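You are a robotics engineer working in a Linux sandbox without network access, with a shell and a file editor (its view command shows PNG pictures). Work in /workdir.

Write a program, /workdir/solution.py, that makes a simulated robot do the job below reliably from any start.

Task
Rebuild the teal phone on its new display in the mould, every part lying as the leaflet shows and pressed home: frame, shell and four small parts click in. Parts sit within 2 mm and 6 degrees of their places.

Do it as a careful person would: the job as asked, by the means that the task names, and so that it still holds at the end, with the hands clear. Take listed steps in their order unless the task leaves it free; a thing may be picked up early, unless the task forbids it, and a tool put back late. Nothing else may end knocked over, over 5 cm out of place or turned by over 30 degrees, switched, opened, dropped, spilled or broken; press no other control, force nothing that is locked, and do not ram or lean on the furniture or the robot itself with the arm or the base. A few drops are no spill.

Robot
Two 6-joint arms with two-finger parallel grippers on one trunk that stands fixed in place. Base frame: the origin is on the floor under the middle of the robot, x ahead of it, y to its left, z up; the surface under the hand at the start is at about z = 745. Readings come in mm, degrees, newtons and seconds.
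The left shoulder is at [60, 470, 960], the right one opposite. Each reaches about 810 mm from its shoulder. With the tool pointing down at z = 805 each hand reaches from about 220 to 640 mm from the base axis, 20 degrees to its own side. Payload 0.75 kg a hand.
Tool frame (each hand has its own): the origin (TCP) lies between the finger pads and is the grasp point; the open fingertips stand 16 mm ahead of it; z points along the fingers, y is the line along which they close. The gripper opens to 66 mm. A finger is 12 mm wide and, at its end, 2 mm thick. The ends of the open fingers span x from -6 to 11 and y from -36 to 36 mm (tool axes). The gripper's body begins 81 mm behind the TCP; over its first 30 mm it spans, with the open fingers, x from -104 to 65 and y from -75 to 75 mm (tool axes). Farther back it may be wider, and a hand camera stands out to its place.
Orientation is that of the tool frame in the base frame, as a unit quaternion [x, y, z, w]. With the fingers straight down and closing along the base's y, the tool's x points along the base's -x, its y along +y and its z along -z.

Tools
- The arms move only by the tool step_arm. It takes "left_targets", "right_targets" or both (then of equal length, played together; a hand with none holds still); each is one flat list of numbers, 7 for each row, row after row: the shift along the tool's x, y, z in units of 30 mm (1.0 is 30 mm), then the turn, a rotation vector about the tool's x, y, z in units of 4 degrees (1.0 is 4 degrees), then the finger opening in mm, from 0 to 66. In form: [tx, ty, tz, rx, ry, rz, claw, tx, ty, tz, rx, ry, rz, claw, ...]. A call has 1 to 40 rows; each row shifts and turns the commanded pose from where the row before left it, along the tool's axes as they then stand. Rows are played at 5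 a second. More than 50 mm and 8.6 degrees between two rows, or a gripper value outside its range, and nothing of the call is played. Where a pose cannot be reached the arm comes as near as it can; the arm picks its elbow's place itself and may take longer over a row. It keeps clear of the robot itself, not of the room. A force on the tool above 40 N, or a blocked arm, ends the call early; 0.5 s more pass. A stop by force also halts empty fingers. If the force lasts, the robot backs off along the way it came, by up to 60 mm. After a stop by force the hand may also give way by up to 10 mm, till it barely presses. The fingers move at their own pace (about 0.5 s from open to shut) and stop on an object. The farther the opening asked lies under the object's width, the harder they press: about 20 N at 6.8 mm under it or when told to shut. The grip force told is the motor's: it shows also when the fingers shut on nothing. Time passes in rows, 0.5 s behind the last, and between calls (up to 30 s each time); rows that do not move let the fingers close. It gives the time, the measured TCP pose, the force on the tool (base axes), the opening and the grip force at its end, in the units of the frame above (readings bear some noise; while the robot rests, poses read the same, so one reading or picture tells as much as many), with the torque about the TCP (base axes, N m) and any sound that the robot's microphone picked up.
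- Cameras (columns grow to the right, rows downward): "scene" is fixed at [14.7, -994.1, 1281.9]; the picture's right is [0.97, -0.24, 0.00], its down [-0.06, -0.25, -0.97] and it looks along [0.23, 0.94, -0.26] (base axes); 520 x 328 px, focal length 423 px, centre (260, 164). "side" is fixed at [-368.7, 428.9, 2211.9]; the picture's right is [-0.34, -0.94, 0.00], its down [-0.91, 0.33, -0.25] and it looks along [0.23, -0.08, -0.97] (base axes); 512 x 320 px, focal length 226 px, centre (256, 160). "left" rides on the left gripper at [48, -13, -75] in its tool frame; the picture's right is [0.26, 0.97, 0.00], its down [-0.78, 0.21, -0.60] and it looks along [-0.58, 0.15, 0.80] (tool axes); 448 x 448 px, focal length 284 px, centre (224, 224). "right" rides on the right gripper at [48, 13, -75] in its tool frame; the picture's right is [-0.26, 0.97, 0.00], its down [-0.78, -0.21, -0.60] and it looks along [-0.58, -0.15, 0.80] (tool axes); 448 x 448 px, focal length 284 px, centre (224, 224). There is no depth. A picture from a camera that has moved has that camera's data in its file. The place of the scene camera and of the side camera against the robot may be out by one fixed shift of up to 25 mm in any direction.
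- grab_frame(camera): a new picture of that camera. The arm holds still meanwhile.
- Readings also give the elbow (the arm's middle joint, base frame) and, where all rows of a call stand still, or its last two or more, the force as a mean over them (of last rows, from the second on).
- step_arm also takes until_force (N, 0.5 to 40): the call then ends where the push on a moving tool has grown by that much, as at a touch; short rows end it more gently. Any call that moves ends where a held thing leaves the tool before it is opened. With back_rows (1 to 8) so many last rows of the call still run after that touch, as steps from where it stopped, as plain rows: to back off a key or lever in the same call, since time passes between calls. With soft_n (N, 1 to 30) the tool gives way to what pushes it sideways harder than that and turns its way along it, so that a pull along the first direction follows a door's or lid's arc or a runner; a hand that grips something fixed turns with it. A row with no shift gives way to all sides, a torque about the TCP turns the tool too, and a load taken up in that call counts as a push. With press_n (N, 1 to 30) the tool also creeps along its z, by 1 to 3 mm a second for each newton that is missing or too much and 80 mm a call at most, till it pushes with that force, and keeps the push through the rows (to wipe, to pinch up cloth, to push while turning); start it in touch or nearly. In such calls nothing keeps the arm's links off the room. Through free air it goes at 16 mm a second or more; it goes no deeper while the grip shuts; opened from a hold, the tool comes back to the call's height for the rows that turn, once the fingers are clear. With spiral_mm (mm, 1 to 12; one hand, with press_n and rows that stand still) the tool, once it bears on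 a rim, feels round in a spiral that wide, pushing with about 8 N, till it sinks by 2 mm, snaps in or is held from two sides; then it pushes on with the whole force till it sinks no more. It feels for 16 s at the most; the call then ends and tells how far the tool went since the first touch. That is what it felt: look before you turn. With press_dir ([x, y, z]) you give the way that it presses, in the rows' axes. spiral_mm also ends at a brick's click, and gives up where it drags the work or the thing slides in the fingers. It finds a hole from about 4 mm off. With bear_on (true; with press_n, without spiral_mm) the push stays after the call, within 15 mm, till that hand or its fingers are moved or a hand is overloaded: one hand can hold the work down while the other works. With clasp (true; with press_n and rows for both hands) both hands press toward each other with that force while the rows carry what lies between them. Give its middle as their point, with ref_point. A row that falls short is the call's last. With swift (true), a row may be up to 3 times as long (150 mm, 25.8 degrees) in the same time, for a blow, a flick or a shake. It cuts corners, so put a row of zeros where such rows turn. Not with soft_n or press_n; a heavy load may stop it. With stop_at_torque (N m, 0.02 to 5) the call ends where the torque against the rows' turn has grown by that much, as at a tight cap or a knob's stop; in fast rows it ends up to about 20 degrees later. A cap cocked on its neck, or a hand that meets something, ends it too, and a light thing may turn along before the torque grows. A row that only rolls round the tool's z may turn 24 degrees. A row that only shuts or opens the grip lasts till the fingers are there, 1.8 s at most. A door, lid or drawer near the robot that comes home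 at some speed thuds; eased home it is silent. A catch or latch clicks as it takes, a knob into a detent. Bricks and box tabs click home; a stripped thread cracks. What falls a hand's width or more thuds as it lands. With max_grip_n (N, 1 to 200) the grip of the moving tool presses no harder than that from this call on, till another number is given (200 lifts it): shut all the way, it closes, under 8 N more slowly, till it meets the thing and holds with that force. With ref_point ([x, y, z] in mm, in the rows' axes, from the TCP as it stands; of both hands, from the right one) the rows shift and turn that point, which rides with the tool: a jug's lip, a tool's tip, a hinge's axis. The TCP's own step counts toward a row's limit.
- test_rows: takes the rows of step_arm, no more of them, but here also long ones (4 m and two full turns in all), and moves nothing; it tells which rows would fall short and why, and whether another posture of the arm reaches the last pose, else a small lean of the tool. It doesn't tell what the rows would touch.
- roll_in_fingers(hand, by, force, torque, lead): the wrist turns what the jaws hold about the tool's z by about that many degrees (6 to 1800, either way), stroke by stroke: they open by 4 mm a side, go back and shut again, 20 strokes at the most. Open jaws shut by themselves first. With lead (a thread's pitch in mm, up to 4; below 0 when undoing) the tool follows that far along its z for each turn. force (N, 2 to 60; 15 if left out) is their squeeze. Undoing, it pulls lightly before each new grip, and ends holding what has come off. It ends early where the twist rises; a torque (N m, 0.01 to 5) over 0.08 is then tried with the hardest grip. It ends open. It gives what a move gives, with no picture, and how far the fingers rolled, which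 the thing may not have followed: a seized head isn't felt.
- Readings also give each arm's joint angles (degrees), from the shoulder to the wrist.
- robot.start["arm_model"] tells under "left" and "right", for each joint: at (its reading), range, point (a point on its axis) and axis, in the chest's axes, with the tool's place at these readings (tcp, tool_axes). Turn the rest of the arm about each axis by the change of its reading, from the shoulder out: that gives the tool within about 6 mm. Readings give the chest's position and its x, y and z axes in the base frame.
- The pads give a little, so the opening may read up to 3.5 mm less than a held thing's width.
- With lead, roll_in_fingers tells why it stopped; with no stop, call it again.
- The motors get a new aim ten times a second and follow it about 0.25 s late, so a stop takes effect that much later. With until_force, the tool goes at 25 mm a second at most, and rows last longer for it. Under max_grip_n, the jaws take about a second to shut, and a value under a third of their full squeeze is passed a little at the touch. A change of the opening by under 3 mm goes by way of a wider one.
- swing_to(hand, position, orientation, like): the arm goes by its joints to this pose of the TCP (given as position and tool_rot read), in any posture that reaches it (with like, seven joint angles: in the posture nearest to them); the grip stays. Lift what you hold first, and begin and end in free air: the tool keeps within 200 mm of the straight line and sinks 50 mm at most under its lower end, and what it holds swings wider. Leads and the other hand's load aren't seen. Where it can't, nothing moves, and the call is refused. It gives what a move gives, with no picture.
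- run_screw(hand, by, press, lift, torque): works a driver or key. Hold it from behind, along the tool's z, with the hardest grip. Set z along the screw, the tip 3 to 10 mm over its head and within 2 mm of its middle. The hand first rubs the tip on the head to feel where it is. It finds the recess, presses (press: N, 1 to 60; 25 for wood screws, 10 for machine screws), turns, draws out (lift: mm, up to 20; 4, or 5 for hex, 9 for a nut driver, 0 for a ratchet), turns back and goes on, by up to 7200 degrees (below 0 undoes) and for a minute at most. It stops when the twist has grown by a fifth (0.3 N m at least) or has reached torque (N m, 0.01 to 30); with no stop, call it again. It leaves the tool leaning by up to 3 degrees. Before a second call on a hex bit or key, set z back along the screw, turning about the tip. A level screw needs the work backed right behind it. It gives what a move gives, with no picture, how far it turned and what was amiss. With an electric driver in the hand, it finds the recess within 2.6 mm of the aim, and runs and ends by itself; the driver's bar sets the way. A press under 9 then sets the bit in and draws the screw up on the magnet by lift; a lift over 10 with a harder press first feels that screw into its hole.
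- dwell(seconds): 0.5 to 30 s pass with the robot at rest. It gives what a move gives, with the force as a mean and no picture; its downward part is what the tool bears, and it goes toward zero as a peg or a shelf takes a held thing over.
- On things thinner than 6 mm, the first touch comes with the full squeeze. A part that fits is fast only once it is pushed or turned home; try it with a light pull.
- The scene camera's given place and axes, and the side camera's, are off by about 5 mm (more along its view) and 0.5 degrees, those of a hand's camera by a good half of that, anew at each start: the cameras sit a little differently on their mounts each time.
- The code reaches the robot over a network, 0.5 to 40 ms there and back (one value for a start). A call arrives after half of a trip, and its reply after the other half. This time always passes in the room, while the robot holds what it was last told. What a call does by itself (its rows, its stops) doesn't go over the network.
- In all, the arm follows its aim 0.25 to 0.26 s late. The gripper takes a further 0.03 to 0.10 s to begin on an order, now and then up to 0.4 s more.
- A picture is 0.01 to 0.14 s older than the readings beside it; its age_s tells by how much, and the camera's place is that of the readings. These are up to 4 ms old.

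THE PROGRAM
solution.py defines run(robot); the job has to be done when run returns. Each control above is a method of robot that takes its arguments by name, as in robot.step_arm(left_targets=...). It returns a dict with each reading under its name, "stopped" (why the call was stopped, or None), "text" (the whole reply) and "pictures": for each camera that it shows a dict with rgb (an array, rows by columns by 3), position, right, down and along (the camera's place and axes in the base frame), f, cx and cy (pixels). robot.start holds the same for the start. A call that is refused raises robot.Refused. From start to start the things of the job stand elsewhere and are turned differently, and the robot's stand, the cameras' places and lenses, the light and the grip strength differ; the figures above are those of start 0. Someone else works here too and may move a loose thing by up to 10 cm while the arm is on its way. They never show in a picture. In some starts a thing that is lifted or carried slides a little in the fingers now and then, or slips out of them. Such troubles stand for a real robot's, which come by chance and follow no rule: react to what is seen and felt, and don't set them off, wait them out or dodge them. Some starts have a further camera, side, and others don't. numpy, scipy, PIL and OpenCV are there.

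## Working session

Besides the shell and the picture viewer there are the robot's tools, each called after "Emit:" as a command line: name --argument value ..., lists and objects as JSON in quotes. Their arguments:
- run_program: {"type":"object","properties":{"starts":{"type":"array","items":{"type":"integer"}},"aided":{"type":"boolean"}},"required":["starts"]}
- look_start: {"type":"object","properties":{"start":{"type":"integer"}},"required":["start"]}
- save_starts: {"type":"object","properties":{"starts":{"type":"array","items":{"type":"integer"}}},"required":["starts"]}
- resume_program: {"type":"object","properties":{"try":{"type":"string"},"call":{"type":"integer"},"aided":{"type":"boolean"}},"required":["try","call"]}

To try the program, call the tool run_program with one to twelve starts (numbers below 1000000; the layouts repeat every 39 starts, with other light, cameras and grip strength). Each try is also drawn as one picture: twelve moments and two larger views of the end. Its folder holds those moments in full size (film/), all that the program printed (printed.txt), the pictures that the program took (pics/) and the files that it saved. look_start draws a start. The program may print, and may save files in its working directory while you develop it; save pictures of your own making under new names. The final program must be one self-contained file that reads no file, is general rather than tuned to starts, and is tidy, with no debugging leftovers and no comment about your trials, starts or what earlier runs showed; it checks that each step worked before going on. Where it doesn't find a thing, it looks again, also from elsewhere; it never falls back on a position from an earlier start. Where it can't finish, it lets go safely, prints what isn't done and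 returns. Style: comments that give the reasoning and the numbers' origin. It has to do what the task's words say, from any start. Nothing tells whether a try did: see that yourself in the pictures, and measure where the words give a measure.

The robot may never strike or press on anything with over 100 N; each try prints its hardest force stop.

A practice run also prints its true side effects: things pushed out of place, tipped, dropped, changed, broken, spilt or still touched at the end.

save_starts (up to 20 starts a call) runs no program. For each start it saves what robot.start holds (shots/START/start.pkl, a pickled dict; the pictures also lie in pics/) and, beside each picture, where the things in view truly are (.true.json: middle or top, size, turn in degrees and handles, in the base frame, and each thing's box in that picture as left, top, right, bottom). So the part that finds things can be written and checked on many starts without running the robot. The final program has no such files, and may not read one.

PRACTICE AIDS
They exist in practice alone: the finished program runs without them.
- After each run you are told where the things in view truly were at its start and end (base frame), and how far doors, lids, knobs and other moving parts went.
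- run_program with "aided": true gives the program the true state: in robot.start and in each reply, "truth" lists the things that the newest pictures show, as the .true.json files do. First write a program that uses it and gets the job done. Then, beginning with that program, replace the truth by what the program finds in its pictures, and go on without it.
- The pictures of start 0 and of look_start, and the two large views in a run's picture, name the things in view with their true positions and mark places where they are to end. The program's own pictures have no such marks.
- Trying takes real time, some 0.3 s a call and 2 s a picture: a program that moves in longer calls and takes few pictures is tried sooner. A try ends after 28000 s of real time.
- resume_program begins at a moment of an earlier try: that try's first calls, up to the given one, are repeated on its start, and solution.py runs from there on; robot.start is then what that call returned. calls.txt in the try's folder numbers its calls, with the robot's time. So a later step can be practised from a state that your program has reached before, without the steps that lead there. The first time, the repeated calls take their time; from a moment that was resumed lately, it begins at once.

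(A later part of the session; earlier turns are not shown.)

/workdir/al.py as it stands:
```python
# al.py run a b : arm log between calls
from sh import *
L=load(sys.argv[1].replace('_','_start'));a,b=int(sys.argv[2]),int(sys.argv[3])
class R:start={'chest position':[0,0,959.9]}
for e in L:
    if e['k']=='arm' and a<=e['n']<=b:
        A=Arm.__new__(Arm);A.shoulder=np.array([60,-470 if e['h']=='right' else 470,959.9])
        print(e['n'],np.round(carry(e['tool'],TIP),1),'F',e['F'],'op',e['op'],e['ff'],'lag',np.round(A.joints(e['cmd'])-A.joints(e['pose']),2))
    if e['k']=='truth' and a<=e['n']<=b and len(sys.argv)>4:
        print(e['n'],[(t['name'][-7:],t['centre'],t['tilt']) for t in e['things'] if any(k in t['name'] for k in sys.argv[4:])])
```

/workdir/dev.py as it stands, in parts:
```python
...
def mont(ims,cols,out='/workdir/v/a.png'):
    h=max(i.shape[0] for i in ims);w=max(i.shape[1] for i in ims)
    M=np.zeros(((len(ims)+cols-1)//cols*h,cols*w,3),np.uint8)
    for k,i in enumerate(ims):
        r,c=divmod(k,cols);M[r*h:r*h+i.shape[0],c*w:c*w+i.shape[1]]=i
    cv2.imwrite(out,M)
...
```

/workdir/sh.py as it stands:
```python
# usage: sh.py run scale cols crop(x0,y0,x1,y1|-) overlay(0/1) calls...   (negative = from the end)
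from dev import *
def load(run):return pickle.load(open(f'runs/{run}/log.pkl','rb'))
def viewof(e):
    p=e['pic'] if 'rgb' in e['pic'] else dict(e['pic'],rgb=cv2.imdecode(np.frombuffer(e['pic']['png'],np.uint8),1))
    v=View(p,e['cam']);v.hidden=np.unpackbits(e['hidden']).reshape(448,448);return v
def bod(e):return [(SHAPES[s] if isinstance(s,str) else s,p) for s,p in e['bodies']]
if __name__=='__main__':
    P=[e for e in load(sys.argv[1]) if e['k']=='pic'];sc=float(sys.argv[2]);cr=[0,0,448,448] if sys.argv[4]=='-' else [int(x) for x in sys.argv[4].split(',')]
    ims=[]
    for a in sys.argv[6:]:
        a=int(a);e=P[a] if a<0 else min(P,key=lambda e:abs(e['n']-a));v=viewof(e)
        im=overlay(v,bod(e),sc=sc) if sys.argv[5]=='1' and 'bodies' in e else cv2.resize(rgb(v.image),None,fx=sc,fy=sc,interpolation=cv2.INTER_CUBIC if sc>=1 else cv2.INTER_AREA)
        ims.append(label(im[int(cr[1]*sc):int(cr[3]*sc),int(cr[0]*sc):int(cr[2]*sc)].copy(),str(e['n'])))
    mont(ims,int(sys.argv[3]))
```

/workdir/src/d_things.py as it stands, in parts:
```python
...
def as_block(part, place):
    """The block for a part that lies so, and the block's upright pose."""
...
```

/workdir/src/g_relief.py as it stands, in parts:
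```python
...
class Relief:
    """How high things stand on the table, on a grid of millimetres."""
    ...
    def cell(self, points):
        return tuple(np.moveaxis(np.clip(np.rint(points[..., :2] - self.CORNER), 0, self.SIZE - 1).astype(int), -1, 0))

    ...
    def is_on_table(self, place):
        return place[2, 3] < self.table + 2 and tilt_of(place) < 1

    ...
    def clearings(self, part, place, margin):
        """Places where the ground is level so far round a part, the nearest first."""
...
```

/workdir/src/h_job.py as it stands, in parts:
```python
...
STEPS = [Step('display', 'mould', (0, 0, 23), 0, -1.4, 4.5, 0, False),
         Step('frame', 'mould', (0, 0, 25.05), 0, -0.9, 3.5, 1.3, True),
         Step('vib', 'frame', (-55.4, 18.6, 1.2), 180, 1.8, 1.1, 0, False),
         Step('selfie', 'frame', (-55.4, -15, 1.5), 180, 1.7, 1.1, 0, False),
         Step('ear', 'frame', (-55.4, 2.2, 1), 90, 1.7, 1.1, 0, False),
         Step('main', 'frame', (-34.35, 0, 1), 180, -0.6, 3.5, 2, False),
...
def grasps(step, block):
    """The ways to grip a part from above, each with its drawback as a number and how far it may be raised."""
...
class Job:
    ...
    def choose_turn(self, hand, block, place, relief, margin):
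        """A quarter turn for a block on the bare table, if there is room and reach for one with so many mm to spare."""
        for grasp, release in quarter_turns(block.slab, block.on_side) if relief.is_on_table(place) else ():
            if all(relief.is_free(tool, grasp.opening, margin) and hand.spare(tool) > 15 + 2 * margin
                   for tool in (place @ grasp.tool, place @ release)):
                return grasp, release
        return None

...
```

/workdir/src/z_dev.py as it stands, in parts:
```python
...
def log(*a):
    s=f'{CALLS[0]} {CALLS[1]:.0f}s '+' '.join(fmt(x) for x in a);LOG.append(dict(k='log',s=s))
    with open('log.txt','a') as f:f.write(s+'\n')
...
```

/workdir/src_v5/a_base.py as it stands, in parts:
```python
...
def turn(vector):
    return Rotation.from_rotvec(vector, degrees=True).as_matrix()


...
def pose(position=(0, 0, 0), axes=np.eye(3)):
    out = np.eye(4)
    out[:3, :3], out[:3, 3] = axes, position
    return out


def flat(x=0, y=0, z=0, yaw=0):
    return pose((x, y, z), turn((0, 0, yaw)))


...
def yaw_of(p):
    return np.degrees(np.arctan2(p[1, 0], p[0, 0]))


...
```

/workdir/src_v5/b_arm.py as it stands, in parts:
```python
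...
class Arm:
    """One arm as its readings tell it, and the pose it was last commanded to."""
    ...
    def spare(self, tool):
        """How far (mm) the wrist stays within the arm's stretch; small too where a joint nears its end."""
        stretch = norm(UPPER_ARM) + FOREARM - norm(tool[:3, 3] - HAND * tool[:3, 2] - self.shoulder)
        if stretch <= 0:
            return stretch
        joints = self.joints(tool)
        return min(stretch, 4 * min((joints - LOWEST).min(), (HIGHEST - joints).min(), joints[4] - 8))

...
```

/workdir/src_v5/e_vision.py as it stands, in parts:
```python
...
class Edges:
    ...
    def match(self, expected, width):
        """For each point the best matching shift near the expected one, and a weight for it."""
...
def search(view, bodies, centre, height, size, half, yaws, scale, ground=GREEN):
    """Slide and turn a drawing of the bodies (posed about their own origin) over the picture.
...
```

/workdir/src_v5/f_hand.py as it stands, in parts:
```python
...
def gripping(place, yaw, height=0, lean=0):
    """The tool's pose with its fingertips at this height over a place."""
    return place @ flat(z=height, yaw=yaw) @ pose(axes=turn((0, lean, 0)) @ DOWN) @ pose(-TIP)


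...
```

```bash
cd /workdir; cat > ins.py <<'E'
import re,sys,glob,numpy as np
NOM=dict(display=768,frame=771,vib=772,ear=772,main=772,shield=772,charge=772,jack=772,selfie=773,cam=773,speaker=773,batt=773,shell=774,glass=778)
D={}
for f in sorted(sum((glob.glob(f'runs/{r}_*/log.txt') for r in sys.argv[1:]),[])):
    for l in open(f):
        m=re.match(r'(\d+) \S+ INSPECT (\w+) (\S+) \[(.*?)\] (\S+) (\d) T \[(.*?)\] yaw (\S+) tilt (\S+)',l)
        if m:
            p=m[2];tw=np.array(m[4].split(),float);z=float(m[7].split(',')[2]);t=float(m[9])
            D.setdefault(p,[]).append((z<=NOM[p] and t<=1,tw,float(m[5]),int(m[6]),t,z,float(m[3]),f[5:-8].replace('_start',':')+':'+m[1]))
for p,L in D.items():
    S=[r for r in L if r[0]];z=np.array([r[1][2] for r in S]);a=np.array([r[2] for r in S]);tl=np.array([np.hypot(*r[1][3:5]) for r in S])
    print(f'{p}: seated n={len(S)} z {z.mean():.2f}±{z.std():.2f} [{z.min():.2f},{z.max():.2f}] aside max {a.max():.2f} tilt max {tl.max():.1f} share min {min(r[6] for r in S):.2f} views {set(r[3] for r in S)}')
    for r in sorted((r for r in L if not r[0]),key=lambda r:r[1][2]):
        print(f'    z {r[1][2]:.2f} aside {r[2]:.2f} xy {r[1][0]:.1f} {r[1][1]:.1f} tilt {np.hypot(*r[1][3:5]):.1f} | true tilt {r[4]:.0f} z {r[5]:.0f} share {r[6]:.2f} {r[7]}')
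E
python3 ins.py 032
```

```text
display: seated n=10 z -0.56±0.09 [-0.69,-0.40] aside max 0.55 tilt max 0.3 share min 0.74 views {4}
frame: seated n=9 z -0.82±0.04 [-0.89,-0.77] aside max 0.65 tilt max 0.4 share min 0.74 views {4}
    z 0.31 aside 0.47 xy 0.1 0.3 tilt 0.1 | true tilt 0 z 773 share 0.79 032:6:239
    z 0.39 aside 0.34 xy 0.2 -0.1 tilt 0.2 | true tilt 0 z 773 share 0.77 032:3:260
vib: seated n=11 z -0.60±0.04 [-0.64,-0.52] aside max 0.96 tilt max 6.4 share min 0.71 views {4}
    z 0.27 aside 1.44 xy 1.4 0.2 tilt 10.7 | true tilt 14 z 773 share 0.75 032:2:307
    z 0.28 aside 1.33 xy -1.2 -0.1 tilt 15.0 | true tilt 12 z 773 share 0.88 032:7:313
    z 0.34 aside 1.39 xy 1.3 0.2 tilt 10.6 | true tilt 14 z 773 share 0.74 032:2:330
    z 0.39 aside 1.23 xy -0.2 -1.2 tilt 10.7 | true tilt 15 z 773 share 0.74 032:40:405
    z 0.44 aside 1.19 xy -1.0 -1.1 tilt 15.9 | true tilt 15 z 773 share 0.77 032:0:349
    z 0.47 aside 1.60 xy 0.5 -1.5 tilt 13.4 | true tilt 17 z 773 share 0.78 032:26:437
    z 0.48 aside 1.28 xy 0.0 -1.2 tilt 10.6 | true tilt 15 z 773 share 0.75 032:40:356
    z 0.49 aside 1.74 xy -1.6 0.8 tilt 14.6 | true tilt 16 z 773 share 0.88 032:26:344
    z 0.50 aside 2.23 xy -2.0 -0.5 tilt 19.0 | true tilt 15 z 773 share 0.84 032:5:341
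    z 0.87 aside 1.82 xy 1.8 -0.2 tilt 7.5 | true tilt 19 z 773 share 0.65 032:7:382
selfie: seated n=10 z -0.18±0.12 [-0.39,-0.03] aside max 0.64 tilt max 5.5 share min 0.51 views {4}
    z 0.14 aside 1.05 xy -1.0 -0.1 tilt 6.1 | true tilt 12 z 773 share 0.67 032:5:581
    z 0.20 aside 1.24 xy 0.1 -1.1 tilt 8.6 | true tilt 11 z 773 share 0.67 032:40:580
    z 0.25 aside 1.13 xy 0.1 0.9 tilt 8.1 | true tilt 12 z 773 share 0.56 032:0:509
    z 0.30 aside 0.53 xy -0.5 -0.0 tilt 0.1 | true tilt 11 z 773 share 0.53 032:5:483
    z 0.32 aside 1.96 xy 1.8 -0.0 tilt 11.3 | true tilt 13 z 773 share 0.62 032:2:547
    z 0.42 aside 1.60 xy -1.5 0.2 tilt 8.6 | true tilt 12 z 773 share 0.66 032:0:462
    z 0.42 aside 0.36 xy 0.3 -0.1 tilt 3.7 | true tilt 11 z 773 share 0.69 032:6:644
    z 0.44 aside 0.92 xy 0.8 0.1 tilt 5.3 | true tilt 12 z 773 share 0.65 032:2:498
    z 0.44 aside 1.54 xy 0.1 1.2 tilt 8.7 | true tilt 12 z 773 share 0.57 032:26:554
    z 0.50 aside 1.42 xy -0.0 -1.4 tilt 9.5 | true tilt 12 z 773 share 0.58 032:26:705
    z 0.60 aside 2.31 xy -2.1 -0.2 tilt 12.0 | true tilt 13 z 773 share 0.61 032:44:586
    z 0.60 aside 0.36 xy 0.3 -0.1 tilt 3.2 | true tilt 11 z 773 share 0.71 032:6:744
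    z 0.63 aside 1.84 xy -1.7 -0.2 tilt 9.7 | true tilt 13 z 773 share 0.58 032:44:609
    z 0.67 aside 0.58 xy 0.5 -0.2 tilt 0.4 | true tilt 11 z 773 share 0.67 032:6:694
    z 0.68 aside 0.95 xy 0.7 0.1 tilt 2.6 | true tilt 12 z 773 share 0.60 032:6:595
    z 0.83 aside 1.38 xy 1.1 -0.2 tilt 2.2 | true tilt 12 z 773 share 0.69 032:6:840
    z 0.88 aside 1.94 xy 1.2 -0.1 tilt 7.2 | true tilt 13 z 773 share 0.56 032:5:629
    z 0.89 aside 1.17 xy 1.0 0.2 tilt 5.6 | true tilt 12 z 773 share 0.64 032:44:672
    z 0.93 aside 0.93 xy 0.8 -0.6 tilt 3.5 | true tilt 0 z 774 share 0.62 032:2:452
    z 1.15 aside 1.08 xy -0.8 -0.9 tilt 14.4 | true tilt 16 z 774 share 0.63 032:26:602
    z 1.27 aside 1.10 xy -1.0 -0.8 tilt 3.5 | true tilt 0 z 774 share 0.62 032:6:520
    z 1.34 aside 1.17 xy 0.8 1.1 tilt 8.1 | true tilt 0 z 774 share 0.50 032:44:482
    z 1.56 aside 1.78 xy -1.4 1.2 tilt 5.4 | true tilt 0 z 774 share 0.66 032:6:792
    z 1.65 aside 1.96 xy -0.1 1.7 tilt 4.8 | true tilt 0 z 774 share 0.49 032:6:472
ear: seated n=5 z -0.00±0.12 [-0.15,0.15] aside max 0.67 tilt max 6.8 share min 0.89 views {4}
    z 0.85 aside 0.76 xy 0.6 0.1 tilt 5.5 | true tilt 13 z 773 share 0.86 032:2:668
    z 0.85 aside 0.97 xy 0.9 -0.3 tilt 6.3 | true tilt 13 z 773 share 0.78 032:44:794
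    z 0.86 aside 1.27 xy -0.2 -1.2 tilt 8.5 | true tilt 6 z 773 share 0.90 032:2:716
    z 0.86 aside 0.98 xy -0.7 0.9 tilt 11.3 | true tilt 6 z 773 share 0.94 032:5:748
    z 0.89 aside 1.66 xy 1.6 -0.1 tilt 9.2 | true tilt 15 z 773 share 0.87 032:26:812
    z 0.90 aside 1.34 xy 1.3 -0.1 tilt 7.0 | true tilt 14 z 773 share 0.82 032:44:842
main: seated n=5 z 0.02±0.03 [-0.04,0.05] aside max 0.90 tilt max 0.5 share min 0.80 views {4}
shield: seated n=5 z -0.08±0.08 [-0.22,-0.00] aside max 0.90 tilt max 1.8 share min 0.87 views {4}
    z 1.11 aside 0.71 xy -0.2 -0.1 tilt 1.1 | true tilt 0 z 774 share 0.89 032:40:929
    z 1.15 aside 0.28 xy -0.2 -0.1 tilt 1.1 | true tilt 0 z 774 share 0.91 032:26:1003
    z 1.20 aside 0.57 xy -0.1 -0.5 tilt 1.2 | true tilt 0 z 774 share 0.90 032:6:1176
    z 1.22 aside 1.58 xy -1.1 0.6 tilt 4.5 | true tilt 5 z 775 share 0.79 032:0:1097
    z 1.25 aside 2.43 xy -2.3 0.7 tilt 5.0 | true tilt 6 z 775 share 0.85 032:0:1230
cam: seated n=5 z -0.16±0.03 [-0.22,-0.12] aside max 0.73 tilt max 2.0 share min 0.74 views {4}
    z 0.74 aside 3.24 xy -1.9 3.0 tilt 2.0 | true tilt 0 z 774 share 0.89 032:26:1091
charge: seated n=4 z -0.22±0.03 [-0.25,-0.18] aside max 0.64 tilt max 1.5 share min 0.75 views {4}
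    z 2.01 aside 0.91 xy 0.1 0.8 tilt 13.2 | true tilt 13 z 775 share 0.76 032:40:1166
    z 2.24 aside 4.02 xy 0.1 2.9 tilt 14.3 | true tilt 14 z 775 share 0.71 032:5:1117
speaker: seated n=4 z -0.12±0.04 [-0.17,-0.07] aside max 0.33 tilt max 3.3 share min 0.75 views {4}
    z 0.96 aside 0.18 xy -0.0 0.0 tilt 1.0 | true tilt 0 z 774 share 0.82 032:6:1428
jack: seated n=5 z -0.06±0.04 [-0.10,0.01] aside max 0.80 tilt max 4.1 share min 0.79 views {4}
    z 0.43 aside 0.53 xy -0.3 -0.2 tilt 6.5 | true tilt 7 z 773 share 0.77 032:5:1754
    z 0.48 aside 1.20 xy 0.7 -0.1 tilt 6.4 | true tilt 7 z 773 share 0.70 032:5:1543
    z 0.50 aside 1.42 xy -1.1 -0.2 tilt 5.9 | true tilt 8 z 773 share 0.67 032:5:1494
    z 0.51 aside 0.43 xy -0.4 0.2 tilt 6.5 | true tilt 7 z 773 share 0.78 032:5:1705
    z 0.61 aside 0.93 xy -0.8 -0.5 tilt 6.3 | true tilt 8 z 773 share 0.75 032:5:1802
    z 0.64 aside 1.45 xy 0.9 0.3 tilt 8.1 | true tilt 7 z 773 share 0.69 032:5:1592
    z 0.71 aside 0.65 xy 0.3 -0.4 tilt 8.0 | true tilt 6 z 773 share 0.83 032:5:2110
    z 0.76 aside 1.31 xy 1.2 0.0 tilt 7.7 | true tilt 7 z 773 share 0.86 032:6:1567
    z 0.77 aside 1.37 xy 1.3 -0.2 tilt 7.8 | true tilt 7 z 773 share 0.92 032:40:1395
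    z 0.90 aside 1.39 xy -1.2 0.3 tilt 8.5 | true tilt 8 z 773 share 0.69 032:5:1641
    z 0.91 aside 1.22 xy 1.1 0.1 tilt 9.3 | true tilt 6 z 773 share 0.79 032:5:2064
    z 0.98 aside 1.39 xy 1.2 -0.1 tilt 8.9 | true tilt 6 z 773 share 0.82 032:40:1455
    z 1.05 aside 1.24 xy 1.1 0.3 tilt 9.8 | true tilt 7 z 773 share 0.77 032:5:1402
    z 1.84 aside 1.80 xy 0.7 1.8 tilt 7.9 | true tilt 0 z 774 share 0.76 032:26:1414
    z 1.98 aside 1.93 xy -1.7 -0.1 tilt 11.5 | true tilt 90 z 775 share 0.46 032:5:1850
batt: seated n=4 z -0.33±0.10 [-0.49,-0.23] aside max 0.77 tilt max 0.8 share min 0.74 views {4}
    z 0.15 aside 0.77 xy -0.4 -0.5 tilt 1.7 | true tilt 2 z 773 share 0.78 032:5:2234
    z 0.33 aside 1.21 xy 1.1 -0.1 tilt 1.2 | true tilt 2 z 773 share 0.78 032:26:1537
    z 0.37 aside 1.24 xy -1.2 -0.2 tilt 2.1 | true tilt 2 z 773 share 0.84 032:40:1595
shell: seated n=4 z -0.67±0.17 [-0.94,-0.51] aside max 0.50 tilt max 0.7 share min 0.59 views {4}
glass: seated n=4 z -0.28±0.05 [-0.31,-0.20] aside max 0.54 tilt max 2.7 share min 0.91 views {4}
    z 0.87 aside 0.35 xy -0.3 -0.3 tilt 1.7 | true tilt 0 z 779 share 0.95 032:5:2454
    z 0.93 aside 0.46 xy 0.4 0.1 tilt 2.4 | true tilt 0 z 779 share 0.99 032:40:1899
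```

```bash
cd /workdir; cat > sn.py <<'E'
import re,sys,glob
for part in 'frame shield cam speaker shell glass'.split():
  print('==',part)
  for f in sorted(sum((glob.glob(f'runs/{r}_*/log.txt') for r in sys.argv[1:]),[])):
    on=False;s=''
    for l in open(f):
        w=l.split()
        if len(w)<3:continue
        if w[2:5]==['at','lead',part]:on=True;s+=' |'
        if not on:continue
        if w[2]=='down':s+=f' d({w[5][:-1]},{float(w[6]):.1f})'
        if w[2]=='push':s+=f' p({w[5][:-1]},{float(w[6]):.1f})'
        if w[2]=='touch':s+=f' T{float(w[-1]):.1f}'
        if w[2]=='press':s+=f' P{float(w[-1]):.1f}'
        if w[2]=='opened':s+=' o'
        if 'heard' in l:s+=' '+re.search(r"heard: ([a-z, ]*)",l)[1].upper().replace(', ','+')+'>'
        if w[2]=='DONE':break
    if s:print(f[5:-8].replace('_start',':'),re.sub(r'(\.\d)\d',r'\1',s)[:170])
E
python3 sn.py 031 032
```

```text
== frame
031:1  | SNAP> d(0.6,4.0) o
031:10  | d(1.1,5.1) p(0.8,9.7) o SNAP> T0.3
031:12  | d(1.2,3.6) SNAP> p(-0.1,4.3) o
031:26  | SNAP> d(-0.3,4.7) o
031:29  | d(1.8,3.0) p(1.4,3.7) p(1.3,6.5) p(1.0,9.8) o SNAP> T-0.7
031:31  | d(0.8,3.1) SNAP> p(0.1,4.5) o
031:4  | d(1.4,3.1) p(1.1,8.0) o SNAP> T2.5
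031:42  | d(1.2,3.0) p(0.7,9.3) | d(1.6,3.5) p(1.1,7.8) o SNAP> T4.7
031:45  | d(0.7,3.6) SNAP> p(0.2,3.5) o
031:46  | d(1.0,2.7) SNAP> p(-0.3,5.3) o
031:8  | d(1.0,2.7) SNAP> p(-1.0,3.9) o
031:9  | SNAP> d(0.4,4.6) o
032:0  | SNAP> d(0.5,0.9) o
032:2  | d(1.0,2.8) p(0.6,6.0) SNAP> p(0.4,10.4) o
032:26  | d(0.5,2.6) p(-0.0,6.9) SNAP> p(-1.2,5.2) o
032:3  | d(1.8,4.5) p(1.4,9.9) o SNAP> T5.7
032:40  | d(0.7,3.7) SNAP> p(0.3,1.8) o
032:43  | d(1.5,4.0) p(1.4,5.7) p(-0.5,3.7) p(-2.8,4.1) p(-5.2,2.6) | d(-0.7,-0.5) p(-4.4,-1.6) p(-5.4,1.4) p(-5.8,1.8) p(-5.9,3.2)
032:44  | d(1.3,5.6) p(0.4,4.0) p(0.2,4.4) SNAP> p(-0.7,4.7) o
032:5  | SNAP> d(0.8,2.5) o
032:6  | d(1.7,3.6) p(1.5,7.1) o T2.5 SNAP> P7.3
032:7  | SNAP> d(0.6,1.5) o
== shield
031:12  | d(0.8,2.7) p(0.2,5.9) p(0.2,4.8) p(0.2,5.8) p(0.0,7.1) SNAP> o
031:26  | d(0.4,3.5) p(0.0,4.6) p(-0.6,6.2) p(-0.6,9.8) | d(-0.3,4.3) p(-0.5,9.4) | d(-0.3,5.1) p(-0.4,5.2) p(-0.4,9.1) o T2.6 P4.6 SNAP> P6.6
031:29  | d(1.2,2.9) p(0.4,4.0) p(0.3,5.6) p(-0.3,6.2) p(-0.3,9.2) o T5.2 P5.2 SNAP+POP> P3.8 SNAP> P9.8
031:31  | d(0.6,5.1) p(0.6,9.6) o T3.5 SNAP> P2.9
031:42  | d(0.3,2.6) p(0.0,2.5) p(-0.3,4.2) p(-1.1,4.9) p(-1.1,8.4) o T6.0 SNAP> P7.6
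031:45  | d(0.9,3.8) p(0.7,5.3) p(0.5,6.3) p(0.3,9.0) o T4.8 SNAP+POP> P7.3 P8.5 P9.1 P10.4 SNAP>
032:0  | d(0.7,3.3) p(0.2,9.4) POP> o | d(0.8,3.1) p(0.0,4.3) p(0.1,9.4) | d(0.4,4.6) p(0.3,5.1) p(0.2,7.2) | d(0.6,2.7) p(0.2,8.0) | d(0.2,3.1) p(0.0,7.2) | d(0.1,3.3) p(-0.1,
032:26  | d(0.3,3.4) p(-0.2,2.7) p(-0.5,5.4) p(-1.1,6.3) p(-1.1,11.8) o SNAP> T8.6
032:40  | d(1.0,3.5) p(1.0,4.2) p(0.7,6.0) p(0.7,7.8) o T3.3 P4.7 P5.9 P7.6 SNAP> P9.5 POP> SNAP> T7.7
032:5  | d(1.2,3.1) SNAP> p(0.4,5.2) o
032:6  | d(1.0,3.8) p(0.1,5.3) p(-0.4,7.9) | d(0.0,3.2) p(-0.0,8.9) o T5.6 P7.1 SNAP+POP> P6.5 P9.8 P9.5 SNAP>
== cam
031:12  | SNAP> d(-0.4,2.0) o
031:26  | SNAP> d(-0.6,1.5) o
031:29  | SNAP> d(-0.3,1.4) o
031:31  | d(0.7,2.0) o
031:42  | d(-0.8,0.5) SNAP> p(-1.9,6.0) o
031:45  | SNAP> d(-0.0,4.2) POP> o SNAP> T2.9
032:26  | SNAP> d(-0.2,0.5) o
032:40  | SNAP> d(-0.3,0.5) o
032:5  | d(0.9,3.4) p(0.9,3.6) p(0.8,6.7) p(0.8,5.3) p(0.8,13.7) o SNAP> T5.5
032:6  | SNAP> d(-0.0,1.5) o
== speaker
031:12  | SNAP> d(0.0,0.8) o
031:26  | SNAP> d(0.4,2.6) o
031:29  | SNAP> d(-0.4,1.8) o
031:31  | SNAP> d(-0.2,2.0) o
031:42  | SNAP> d(0.0,1.8) o
031:45  | SNAP> d(-0.1,1.1) o
032:26  | d(0.5,1.6) o
032:40  | SNAP> d(-0.0,0.8) o
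032:5  | SNAP> d(0.4,5.8) POP> SNAP> o
032:6  | d(1.0,2.7) p(0.8,5.4) p(0.8,8.1) o SNAP> T1.6
== shell
031:10  | SNAP> d(0.1,2.0) o
031:12  | SNAP> d(-0.3,3.3) o
031:26  | SNAP> d(-1.3,2.0) o
031:29  | d(-0.5,2.9) SNAP> p(-1.6,8.2) o
031:31  | d(0.6,2.5) SNAP> p(-0.2,5.1) o
031:42  | d(-0.5,4.5) SNAP> p(-1.7,6.0) POP> o SNAP> T0.8
031:45  | d(0.9,3.2) SNAP> p(-0.2,7.4) o
032:26  | d(0.3,2.7) SNAP> p(-0.9,6.2) o
032:40  | SNAP> d(1.1,-0.8) o
032:5  | d(1.5,2.7) SNAP> p(0.1,7.4) o
032:6  | d(0.7,3.2) SNAP> p(-0.2,2.8) o
== glass
031:12  | d(1.3,3.0) p(0.9,7.9) | d(1.9,2.8) p(1.6,8.0) | d(0.8,4.1) p(0.6,6.6) p(0.6,8.3) | d(0.6,3.3) p(0.4,7.0) | d(1.2,5.5) p(1.2,5.6) p(1.3,6.2) p(1.4,10.5) o SNAP> T6.1 PO
031:26  | SNAP> d(-1.5,0.9) o
031:29  | SNAP> d(-0.4,1.8) o
031:31  | SNAP> d(-0.4,-0.7) o
031:42  | SNAP+POP> SNAP> d(-0.8,3.9) o
031:45  | d(-1.0,0.6) SNAP> p(-2.0,4.3) o
032:26  | SNAP> d(-0.4,3.7) o
032:40  | d(1.0,5.7) p(1.0,6.1) p(1.1,7.3) | d(0.7,4.7) p(0.7,9.7) | d(1.4,3.0) p(0.8,8.2) | d(1.2,6.1) p(1.1,8.6) o SNAP> T3.3
032:5  | d(1.0,3.0) p(0.9,6.5) p(0.9,5.3) p(0.9,10.2) o SNAP> T1.2
032:6  | SNAP> d(-0.0,-0.9) o
```

```bash
cd /workdir; python3 al.py 032_0 817 838 frame main shield ear selfie vibr | grep "^[0-9]* \[(" | cut -c1-330; python3 al.py 032_2 733 740 frame main shield ear selfie vibr | grep "^[0-9]* \[(" | cut -c1-330;  python3 al.py 032_2 741 745 frame main shield ear selfie vibr | grep "^[0-9]* \[(" | cut -c1-330; python3 al.py 032_7 383 421 vibr | grep -v "^[0-9]* \[\]" | cut -c1-100
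```

```text
818 [('arpiece', [281.0, 17.0, 772.0], 0), (' camera', [264.0, 16.0, 772.0], 0), ('n board', [281.0, -4.0, 771.0], 0), ('d frame', [283.0, -38.0, 771.0], 0), ('eld lid', [271.0, -1.0, 773.0], 0)]
824 [('arpiece', [281.0, 17.0, 773.0], 0), (' camera', [264.0, 16.0, 774.0], 0), ('n motor', [298.0, 18.0, 773.0], 0), ('n board', [281.0, -2.0, 772.0], 5), ('d frame', [282.0, -38.0, 773.0], 0), ('eld lid', [272.0, 0.0, 775.0], 5)]
827 [('arpiece', [281.0, 17.0, 773.0], 0), (' camera', [264.0, 16.0, 774.0], 0), ('n motor', [298.0, 18.0, 773.0], 0), ('n board', [281.0, -2.0, 772.0], 5), ('d frame', [282.0, -38.0, 773.0], 0), (' camera', [399.0, -190.0, 760.0], 0), ('eld lid', [272.0, 0.0, 775.0], 5)]
829 [('arpiece', [281.0, 17.0, 773.0], 0), (' camera', [264.0, 16.0, 774.0], 0), ('n motor', [298.0, 18.0, 773.0], 0), ('n board', [281.0, -2.0, 772.0], 5), ('d frame', [282.0, -38.0, 773.0], 0), ('eld lid', [272.0, 0.0, 775.0], 5)]
831 [('arpiece', [281.0, 17.0, 773.0], 0), (' camera', [264.0, 16.0, 774.0], 0), ('n motor', [298.0, 18.0, 773.0], 0), ('n board', [281.0, -2.0, 772.0], 5), ('d frame', [282.0, -38.0, 773.0], 0), (' camera', [399.0, -190.0, 760.0], 0), ('eld lid', [272.0, 0.0, 775.0], 5)]
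833 [('arpiece', [281.0, 17.0, 773.0], 0), (' camera', [264.0, 16.0, 774.0], 0), ('n motor', [298.0, 18.0, 773.0], 0), ('n board', [281.0, -2.0, 772.0], 5), ('d frame', [282.0, -38.0, 773.0], 0), (' camera', [399.0, -190.0, 760.0], 0), ('eld lid', [272.0, 0.0, 775.0], 5)]
835 [('arpiece', [281.0, 17.0, 773.0], 0), (' camera', [264.0, 16.0, 774.0], 0), ('n motor', [298.0, 18.0, 773.0], 0), ('n board', [281.0, -2.0, 772.0], 5), ('d frame', [282.0, -38.0, 773.0], 0), ('eld lid', [272.0, 0.0, 775.0], 5)]
837 [('arpiece', [281.0, 17.0, 773.0], 0), (' camera', [264.0, 16.0, 774.0], 0), ('n motor', [298.0, 18.0, 773.0], 0), ('n board', [281.0, -2.0, 772.0], 5), ('d frame', [282.0, -38.0, 773.0], 0), ('eld lid', [272.0, 0.0, 775.0], 5)]
733 [('arpiece', [282.0, 12.0, 772.0], 1), (' camera', [265.0, 12.0, 772.0], 0), ('n motor', [299.0, 14.0, 772.0], 0), ('n board', [504.0, -196.0, 759.0], 0), ('d frame', [284.0, -43.0, 771.0], 0), ('eld lid', [428.0, -245.0, 759.0], 0)]
737 [(' camera', [264.0, 11.0, 776.0], 1), ('n motor', [297.0, 14.0, 775.0], 1), ('n board', [504.0, -196.0, 759.0], 0), ('d frame', [283.0, -43.0, 774.0], 1), ('eld lid', [428.0, -245.0, 759.0], 0)]
739 [(' camera', [264.0, 11.0, 776.0], 1), ('n motor', [297.0, 14.0, 775.0], 1), ('n board', [504.0, -196.0, 759.0], 0), ('d frame', [283.0, -43.0, 774.0], 1), ('eld lid', [428.0, -245.0, 759.0], 0)]
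741 [(' camera', [264.0, 11.0, 776.0], 1), ('n motor', [297.0, 14.0, 775.0], 1), ('n board', [504.0, -196.0, 759.0], 0), ('d frame', [283.0, -43.0, 774.0], 1), (' camera', [426.0, -193.0, 760.0], 0), ('eld lid', [428.0, -245.0, 759.0], 0)]
743 [(' camera', [264.0, 11.0, 776.0], 1), ('n motor', [297.0, 14.0, 775.0], 1), ('n board', [504.0, -196.0, 759.0], 0), ('d frame', [283.0, -43.0, 774.0], 1), ('eld lid', [428.0, -245.0, 759.0], 0)]
745 [(' camera', [264.0, 11.0, 776.0], 1), ('n motor', [297.0, 14.0, 775.0], 1), ('n board', [504.0, -196.0, 759.0], 0), ('d frame', [283.0, -43.0, 774.0], 1), (' camera', [426.0, -193.0, 760.0], 0), ('eld lid', [428.0, -245.0, 759.0], 0)]
383 [280.3  22.6 815. ] F [ 2.3  4.8 -3.7] op 66.1 0.0 lag [ 0.13 -2.1  -0.39 -0.02  0.25 -0.29]
384 [('n motor', [311.0, 17.0, 773.0], 19)]
385 [342.   -9.7 815.4] F [ 5.5  8.9 -1.6] op 66.1 0.1 lag [ 0.11 -2.07 -0.36  0.02 -0.04 -0.08]
386 [('n motor', [311.0, 17.0, 773.0], 19)]
387 [318.4  14.2 798.4] F [-4.5 -9.6  1. ] op 20.5 0.1 lag [-0.   -0.36 -1.02  0.07 -0.07 -0.36]
388 [('n motor', [311.0, 17.0, 773.0], 19)]
389 [319.1  14.5 793.6] F [0.2 1.3 2.9] op 20.5 0.0 lag [-0.24 -0.39  0.08  0.51 -0.31 -0.39]
390 [318.6  13.4 786.4] F [0.7 0.3 3. ] op 20.5 0.1 lag [ 0.1  -0.53  0.31  0.5  -0.4  -0.19]
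391 [('n motor', [311.0, 17.0, 773.0], 19)]
392 [315.1  12.2 781.1] F [1.3 1.7 2.2] op 20.5 0.0 lag [ 0.   -0.38 -0.27  0.49  0.03 -0.12]
393 [314.7  12.6 778.7] F [0.1 0.5 2.3] op 20.5 0.1 lag [ 0.03 -0.39  0.07  0.5  -0.3  -0.27]
394 [313.9  12.5 774.7] F [1.2 1.2 3.3] op 20.5 0.0 lag [ 0.02 -0.34 -0.03  0.57 -0.03 -0.3 ]
395 [313.   11.  771.7] F [1.1 2.2 2.1] op 20.5 0.1 lag [ 0.09 -0.42 -0.02  0.5  -0.19 -0.22]
396 [311.9  11.7 771.1] F [1.6 1.6 2.8] op 20.5 0.0 lag [-0.01 -0.42  0.04  0.51 -0.24 -0.32]
397 [311.9  11.1 770. ] F [0.4 0.9 3. ] op 20.5 0.1 lag [ 0.02 -0.33 -0.17  0.5  -0.12 -0.28]
398 [311.9  11.  770.1] F [-0.3 -0.9 -0.7] op 20.2 0.1 lag [ 0.   -1.37 -0.43 -0.   -0.    0.01]
399 [314.7   9.7 770.6] F [ 0.4 -1.2  0. ] op 7.7 9.6 lag [ 0.33 -1.28 -0.51  0.02  0.09 -0.01]
400 [('n motor', [314.0, 17.0, 774.0], 178)]
401 [313.6  11.5 773.1] F [ 4.   7.5 -4.1] op 7.7 9.6 lag [ 0.09 -2.31 -0.34  0.07  0.15  0.06]
402 [313.2  11.8 777.1] F [ 3.7  7.7 -3.4] op 7.7 9.3 lag [ 0.08 -2.24 -0.45 -0.02  0.27  0.06]
403 [312.7  10.2 777.7] F [ 0.2  1.2 -4.4] op 7.7 9.5 lag [ 0.11 -2.47 -0.58 -0.05 -0.25  0.1 ]
404 [313.1   9.7 779.1] F [ 5.7 12.5 -3.1] op 7.7 9.4 lag [ 0.19 -2.44  0.38 -0.04 -0.51  0.11]
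405 [312.1  10.7 778.8] F [-1.9 -4.3  1.2] op 7.7 9.4 lag [ 0.14 -0.25 -1.18  0.06  0.41 -0.08]
406 [318.3  12.6 795.1] F [-5.6 -9.5  0.4] op 7.7 9.5 lag [-0.15 -0.27 -1.41 -0.09  0.46 -0.13]
407 [('n motor', [317.0, 20.0, 799.0], 178)]
408 [318.5  13.8 792.1] F [1.  0.8 2.1] op 7.7 9.5 lag [-0.07 -0.66  0.37  0.29 -0.55 -0.06]
409 [316.9  12.9 785.9] F [1.5 2.6 1.1] op 7.7 9.0 lag [ 0.26 -0.51 -0.05 -0.03 -0.13  0.09]
410 [('n motor', [316.0, 20.0, 789.0], 178)]
411 [314.9  12.2 781.4] F [2.  2.3 1.9] op 7.7 9.3 lag [ 0.24 -0.56 -0.02 -0.03 -0.11  0.06]
412 [314.1  11.5 778.3] F [2.2 2.3 2.2] op 7.7 9.2 lag [ 0.22 -0.46 -0.03  0.12 -0.11 -0.02]
413 [312.1  11.5 775.4] F [0.2 0.8 1.4] op 7.7 9.3 lag [ 0.17 -0.28 -0.16  0.03 -0.02  0.05]
414 [311.7  11.2 772.5] F [1.2 1.6 2.9] op 7.7 9.8 lag [ 0.15 -0.32 -0.09  0.03 -0.06  0.03]
415 [311.9  10.9 771.1] F [0.6 1.9 2. ] op 7.7 9.4 lag [ 0.18 -0.37 -0.    0.03 -0.09  0.06]
416 [311.4  10.7 769.9] F [1.2 2.3 2.7] op 7.7 9.4 lag [ 0.17 -0.48  0.16  0.   -0.25  0.06]
417 [311.4  10.4 769. ] F [1.9 2.  4.3] op 7.7 10.2 lag [ 0.18 -0.34 -0.1   0.03 -0.03  0.06]
418 [311.5  10.5 768.9] F [2.1 2.8 6.6] op 7.7 9.3 lag [ 0.18 -0.29 -0.02  0.03 -0.15  0.06]
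419 [311.4  10.5 769. ] F [ 0.  -1.3  0.5] op 7.7 8.9 lag [-0.01 -1.37 -0.4   0.   -0.02 -0.01]
420 [('n motor', [311.0, 18.0, 773.0], 179)]
421 [311.1  10.9 769.3] F [0.2 1.5 1.3] op 13.5 0.0 lag [-0.02 -1.32 -0.5  -0.09  0.16  0.03]
```

```bash
cd /workdir; cat sh.py mk.sh src/i_run.py; cat src/a_base.py | head -70; cat src/e_vision.py | head -120
```

```text
# usage: sh.py run scale cols crop(x0,y0,x1,y1|-) overlay(0/1) calls...   (negative = from the end)
from dev import *
def load(run):return pickle.load(open(f'runs/{run}/log.pkl','rb'))
def viewof(e):
    p=e['pic'] if 'rgb' in e['pic'] else dict(e['pic'],rgb=cv2.imdecode(np.frombuffer(e['pic']['png'],np.uint8),1))
    v=View(p,e['cam']);v.hidden=np.unpackbits(e['hidden']).reshape(448,448);return v
def bod(e):return [(SHAPES[s] if isinstance(s,str) else s,p) for s,p in e['bodies']]
if __name__=='__main__':
    P=[e for e in load(sys.argv[1]) if e['k']=='pic'];sc=float(sys.argv[2]);cr=[0,0,448,448] if sys.argv[4]=='-' else [int(x) for x in sys.argv[4].split(',')]
    ims=[]
    for a in sys.argv[6:]:
        a=int(a);e=P[a] if a<0 else min(P,key=lambda e:abs(e['n']-a));v=viewof(e)
        im=overlay(v,bod(e),sc=sc) if sys.argv[5]=='1' and 'bodies' in e else cv2.resize(rgb(v.image),None,fx=sc,fy=sc,interpolation=cv2.INTER_CUBIC if sc>=1 else cv2.INTER_AREA)
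        ims.append(label(im[int(cr[1]*sc):int(cr[3]*sc),int(cr[0]*sc):int(cr[2]*sc)].copy(),str(e['n'])))
    mont(ims,int(sys.argv[3]))
#!/bin/sh
cd /workdir; cat src/a_base.py src/b_arm.py src/c_model.py src/d_things.py src/e_vision.py src/f_hand.py src/g_relief.py src/g_bench.py "$@" > solution.py; python3 -m py_compile solution.py


def run(robot):
    job = Job(robot)
    try:
        job.prepare()
        for step in STEPS:
            job.fit(step)
    except Stuck as reason:
        missing = ', '.join(NAMES[step.part] for step in STEPS if step.part not in job.done)
        print(f'Stopped, because {reason}. Not done: {missing}.')
    job.finish()
    if len(job.done) == len(STEPS):
        sprung = job.clicks() < sum(step.clicks for step in STEPS)
        print('Not done: a clip has sprung open again.' if sprung else 'The phone is rebuilt.')
import copy
from collections import namedtuple
from contextlib import suppress
from functools import cache
from itertools import islice

import cv2
import numpy as np
from scipy.sparse import coo_matrix, csgraph
from scipy.spatial.transform import Rotation

# ---------------------------------------------------------------- poses (4x4 matrices, mm and degrees)


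def turn(vector):
    return Rotation.from_rotvec(vector, degrees=True).as_matrix()


def turn_of(matrix):
    return Rotation.from_matrix(matrix[:3, :3]).as_rotvec(degrees=True)


def pose(position=(0, 0, 0), axes=np.eye(3)):
    out = np.eye(4)
    out[:3, :3], out[:3, 3] = axes, position
    return out


def flat(x=0, y=0, z=0, yaw=0):
    return pose((x, y, z), turn((0, 0, yaw)))


def inv(p):
    return pose(-p[:3, :3].T @ p[:3, 3], p[:3, :3].T)


def carry(p, points):
    return np.asarray(points, float) @ p[:3, :3].T + p[:3, 3]


def twist(p):
    """A small pose as six numbers: shift and rotation vector."""
    return np.r_[p[:3, 3], turn_of(p)]


def untwist(six):
    return pose(six[:3], turn(six[3:]))


def yaw_of(p):
    return np.degrees(np.arctan2(p[1, 0], p[0, 0]))


def tilt_of(p):
    return np.degrees(np.arccos(np.clip(p[2, 2], -1, 1)))


def level(place):
    return flat(*place[:3, 3], yaw_of(place))


def wrap(angle, period=360):
    return (angle + period / 2) % period - period / 2


norm = np.linalg.norm

# ---------------------------------------------------------------- seeing

FINE = 4  # shapes are drawn this many times finer than the picture


def in_front(polygon, near=20):
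    """A polygon in a camera's frame, cut off where it reaches behind the camera."""
    kept = []
    for a, b in zip(polygon, np.roll(polygon, -1, 0)):
        if a[2] >= near:
            kept.append(a)
        if (a[2] >= near) != (b[2] >= near):
            kept.append(a + (b - a) * (near - a[2]) / (b[2] - a[2]))
    return np.array(kept) if kept else polygon


class View:
    """One picture with its camera's pose, and what the shapes would look like in it."""

    def __init__(self, picture, camera=None):
        self.image = np.sqrt(picture['rgb'].astype(np.float32) + 12)  # evens out shadow and glare
        self.focal, self.centre = picture['f'], np.array([picture['cx'], picture['cy']]) - 0.5
        axes = np.array([picture['right'], picture['down'], picture['along']]).T
        self.told = pose(picture['position'], Rotation.from_matrix(axes).as_matrix())
        self.camera = self.told if camera is None else camera
        self.size = np.array(self.image.shape[1::-1])
        self.hidden = np.zeros(self.image.shape[:2], np.uint8)

    def pixels(self, points):
        """Pixel positions of points given in the camera's frame."""
        return points[..., :2] / np.maximum(points[..., 2:], 1) * self.focal + self.centre

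    def project(self, points):
        return self.pixels(carry(inv(self.camera), points))

    def is_clear(self, pixels, margin=0):
        """Whether these pixels lie in the picture and not behind the fingers."""
        inside = np.all((pixels >= margin) & (pixels <= self.size - 1 - margin), -1)
        u, v = np.moveaxis(np.clip(np.rint(pixels), 0, self.size - 1).astype(int), -1, 0)
        return inside & (self.hidden[v, u] == 0)

    def hide(self, points):
        """Leave out of account what lies behind the body with these corners."""
        hull = cv2.convexHull(np.rint(self.project(points)).astype(np.int32))
        cv2.polylines(cv2.fillConvexPoly(self.hidden, hull, 1), [hull], True, 1, 2)

    def draw(self, bodies, ground=GREEN, window=None):
        """Paint (shape, pose) pairs in order. Gives the colours, and which slab shows at each fine pixel."""
        low, high = window if window is not None else (np.zeros(2, int), self.size)
        shape = tuple((high - low)[::-1] * FINE)
        colours, owner = np.empty(shape + (3,), np.uint8), np.zeros(shape, np.int16)
        colours[:] = ground
        number = 0
        for slabs, place in bodies:
            to_camera = inv(self.camera) @ place
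            for slab in slabs:
                number += 1
                for faces, colour in ((slab.flanks, slab.side), (slab.lids, slab.top)):
                    if not len(faces):
                        continue
                    faces = carry(to_camera, faces)
                    if len(faces) == 1:
                        faces = in_front(faces[0])[None]
                    fine = (self.pixels(faces) - low + 0.5) * FINE - 0.5
                    after = np.roll(fine, -1, 1)
                    facing = (fine[..., 0] * after[..., 1] - fine[..., 1] * after[..., 0]).sum(1) < 0
                    shown = (fine.max(1) > 0).all(1) & (fine.min(1) < shape[::-1]).all(1)
                    for polygon in np.rint(fine[facing & shown & (faces[..., 2].min(1) > 15)] * 16).astype(np.int32):
                        cv2.fillConvexPoly(colours, polygon, colour, shift=4)
                        cv2.fillConvexPoly(owner, polygon, number, shift=4)
        small = cv2.resize(colours, tuple(high - low), interpolation=cv2.INTER_AREA).astype(np.float32)
        return np.sqrt(cv2.GaussianBlur(small, (0, 0), 0.7) + 12), owner


def cross_sections(image, pixels, normals, offsets):
    """The image's colours along each normal, averaged over three lines side by side."""
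    along = normals[:, ::-1] * (1, -1)
    lines = pixels[:, None] + normals[:, None] * offsets[:, None]
    return sum(cv2.remap(image, (lines + k * along[:, None]).astype(np.float32), None, cv2.INTER_LINEAR,
                         borderMode=cv2.BORDER_REPLICATE) for k in (-1, 0, 1)) / 3


class Edges:
    """Points on the shapes' visible edges, each with how well the picture matches at shifts across it."""

    def __init__(self, view, bodies, wanted, reach):
        rows, number = [np.zeros((0, 9))], 0
        for index, (slabs, place) in enumerate(bodies):
            for slab in slabs:
                number += 1
                if index in wanted:
                    s = slab.samples
                    rows.append(np.c_[carry(place, s[:, :3]), s[:, 3:6] @ place[:3, :3].T, s[:, 6],
                                      np.tile((number, index), (len(s), 1))])
        rows = np.concatenate(rows)
        points = carry(inv(view.camera), rows[:, :3])
        outward = rows[:, 3:6] @ view.camera[:3, :3]
        up = np.array([place[:3, 2] for _, place in bodies])[rows[:, 8].astype(int)] @ view.camera[:3, :3]
        pixels = view.pixels(points)
        normals = (view.pixels(points + np.cross(up, outward) * 0.1) - pixels)[:, ::-1] * (-1, 1)
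        normals /= norm(normals, axis=1, keepdims=True) + 1e-9
        keep = (points[:, 2] > 20) & ((rows[:, 6] == 0) | ((outward * points).sum(1) < 0))
        for offset in (-2.5, 0, 2.5):
            keep &= view.is_clear(pixels + offset * normals, 1)
        self.shifts = np.arange(-reach, reach + 0.25, 0.5)
        self.scores = np.zeros((0, len(self.shifts)))
        if keep.any():
            low = np.maximum(pixels[keep].min(0).astype(int) - 8, 0)
            drawn, owner = view.draw(bodies, GREEN, (low, np.minimum(pixels[keep].max(0).astype(int) + 9, view.size)))
            u, v = np.rint((pixels[keep] - low + 0.5) * FINE - 0.5).astype(int).T
            model = cross_sections(drawn, pixels[keep] - low, normals[keep], np.arange(-6, 7) / 2)
            model -= model.mean(1, keepdims=True)
            contrast = norm(model, axis=(1, 2))
            # An edge counts if nothing drawn later covers it and it stands out from what lies behind.
            shows = (cv2.dilate(owner, np.ones((5, 5)))[v, u] == rows[keep, 7]) & (contrast > 2)
            keep[keep] = shows
        self.points, self.pixels, self.normals = rows[keep, :3], pixels[keep], normals[keep]
        self.slab, self.body, self.rows = rows[keep, 7].astype(int), rows[keep, 8].astype(int), rows[keep]
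        if keep.any():
            model, contrast = model[shows], contrast[shows, None]
```

```bash
cd /workdir; cat dev.py | head -20; cat > room.py <<'E'
from sh import *
import time
class R:start={'chest position':[0,0,959.9]}
A=Arm.__new__(Arm);A.shoulder=np.array([60,-470,959.9]);A.mirror=1
J=Job.__new__(Job);ims=[]
for run,part in (('032_start7','vib'),('032_start44','ear'),('032_start3','vib'),('032_start2','ear')):
    L=load(run);e=[e for e in L if e['k']=='add'][0];rel=Relief(bod(e),e['table'])
    print(run,[ (n,np.round(p[:3,3]),round(yaw_of(p))) for n,p in e['bodies'] if n in('mould','modules')],e['table'])
    block,place=as_block(part,flat(255,28,760)@pose(axes=turn((180,0,0))));step=[s for s in STEPS if s.part==part][0]
    grasp=next(grasps(step,block))[0]
    im=np.uint8(np.clip((rel.heights-rel.table)*8+40,0,255));im=np.dstack([im]*3);t=time.time();n=0
    for spot in rel.clearings(part,flat(330,-150),12):
        if not rel.is_on_table(spot):continue
        c=(0,0,255) if A.spare(gripping(spot,0))>15 else (0,0,90)
        if c[2]==255:
          for m,col in ((3,(255,255,0)),(10,(0,255,0))):
            if any(J.choose_turn(A,block,flat(*spot[:3,3],yaw),rel,m) and A.spare(flat(*spot[:3,3],yaw)@grasp.tool)>25 for yaw in range(-180,180,30)):c=col
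            else:break
        i,j=rel.cell(spot[:3,3]);im[i-2:i+3,j-2:j+3]=c
    print(time.time()-t);ims.append(im[50:560,150:800][::-1,::-1])
mont(ims,2)
E
timeout 570 python3 room.py
```

```text
import pickle,json,sys,time,glob,os
for f in ['a_base','b_arm','c_model','d_things','e_vision','f_hand','g_relief','g_bench']: exec(open(f'/workdir/src/{f}.py').read())
PL={'vib':(-78,-78),'ear':(-32,-78),'selfie':(14,-78),'jack':(66,-78),'glass':(80,-22),'speaker':(28,-22),'shield':(-26,-22),'cam':(-78,-22),'main':(-72,56),'charge':(-16,56),'batt':(58,56)}
PP={'display':(0,-90),'frame':(0,0),'shell':(0,90)}
def group(n):
    if n=='mould': return [(SHAPES[n],np.eye(4))]
    return [(SHAPES[n],np.eye(4))]+[(SHAPES[k],flat(*xy,13)) for k,xy in (PL if n=='modules' else PP).items()]
def rough_hide(v,h):
    P=np.array([[[0,135],[140,128],[140,168],[10,448],[0,448]],[[312,172],[292,204],[335,448],[448,448],[448,240]]])
    if h=='right':P[...,0]=447-P[...,0]
    cv2.fillPoly(v.hidden,[P[0]],1);cv2.fillPoly(v.hidden,[P[1]],1);v.hidden=cv2.dilate(v.hidden,np.ones((9,9)))
def rgb(im): return np.clip(im**2-12,0,255).astype(np.uint8)[...,::-1].copy()
def overlay(v,bodies,wanted=None,sc=2,ground=GREEN):
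    im=cv2.resize(rgb(v.image),None,fx=sc,fy=sc,interpolation=cv2.INTER_CUBIC)
    e=Edges(v,bodies,range(len(bodies)) if wanted is None else wanted,2)
    if len(e.points):
        f,w=e.match(np.zeros(len(e.points)),.7)
        for p,k in zip(e.pixels,w):
            cv2.circle(im,tuple(np.rint(((p+.5)*sc-.5)*16).astype(int)),12,(0,255,0) if k>.15 else (0,0,255),-1,cv2.LINE_AA,4)
    return imTraceback (most recent call last):
  File "/workdir/room.py", line 5, in <module>
    J=Job.__new__(Job);ims=[]
      ^^^
NameError: name 'Job' is not defined
```

```bash
cd /workdir; sed -i "s/'g_relief','g_bench'\]/'g_relief','g_bench','h_job']/" dev.py; sed -n 20,40p dev.py; timeout 570 python3 room.py
```

```text
    return im
def mont(ims,cols,out='/workdir/v/a.png'):
    h=max(i.shape[0] for i in ims);w=max(i.shape[1] for i in ims)
    M=np.zeros(((len(ims)+cols-1)//cols*h,cols*w,3),np.uint8)
    for k,i in enumerate(ims):
        r,c=divmod(k,cols);M[r*h:r*h+i.shape[0],c*w:c*w+i.shape[1]]=i
    cv2.imwrite(out,M)
def label(im,t): cv2.putText(im,t,(3,13),0,.45,(0,255,255),1);return im
np.set_printoptions(suppress=True,precision=2,linewidth=160)
032_start7 [('modules', array([ 442., -282.,  743.]), -92), ('mould', array([296., -44., 741.]), -87)] 742.0968890851627
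11.036599397659302
032_start44 [('modules', array([ 437., -265.,  746.]), -83), ('mould', array([286., -35., 744.]), -87)] 744.6636594216485
11.90542221069336
032_start3 [('modules', array([ 448., -271.,  744.]), -90), ('mould', array([276., -46., 742.]), -90)] 743.3897601858075
17.830950498580933
032_start2 [('modules', array([ 446., -272.,  745.]), -88), ('mould', array([279., -45., 743.]), -87)] 743.8761375025256
14.928677320480347
```

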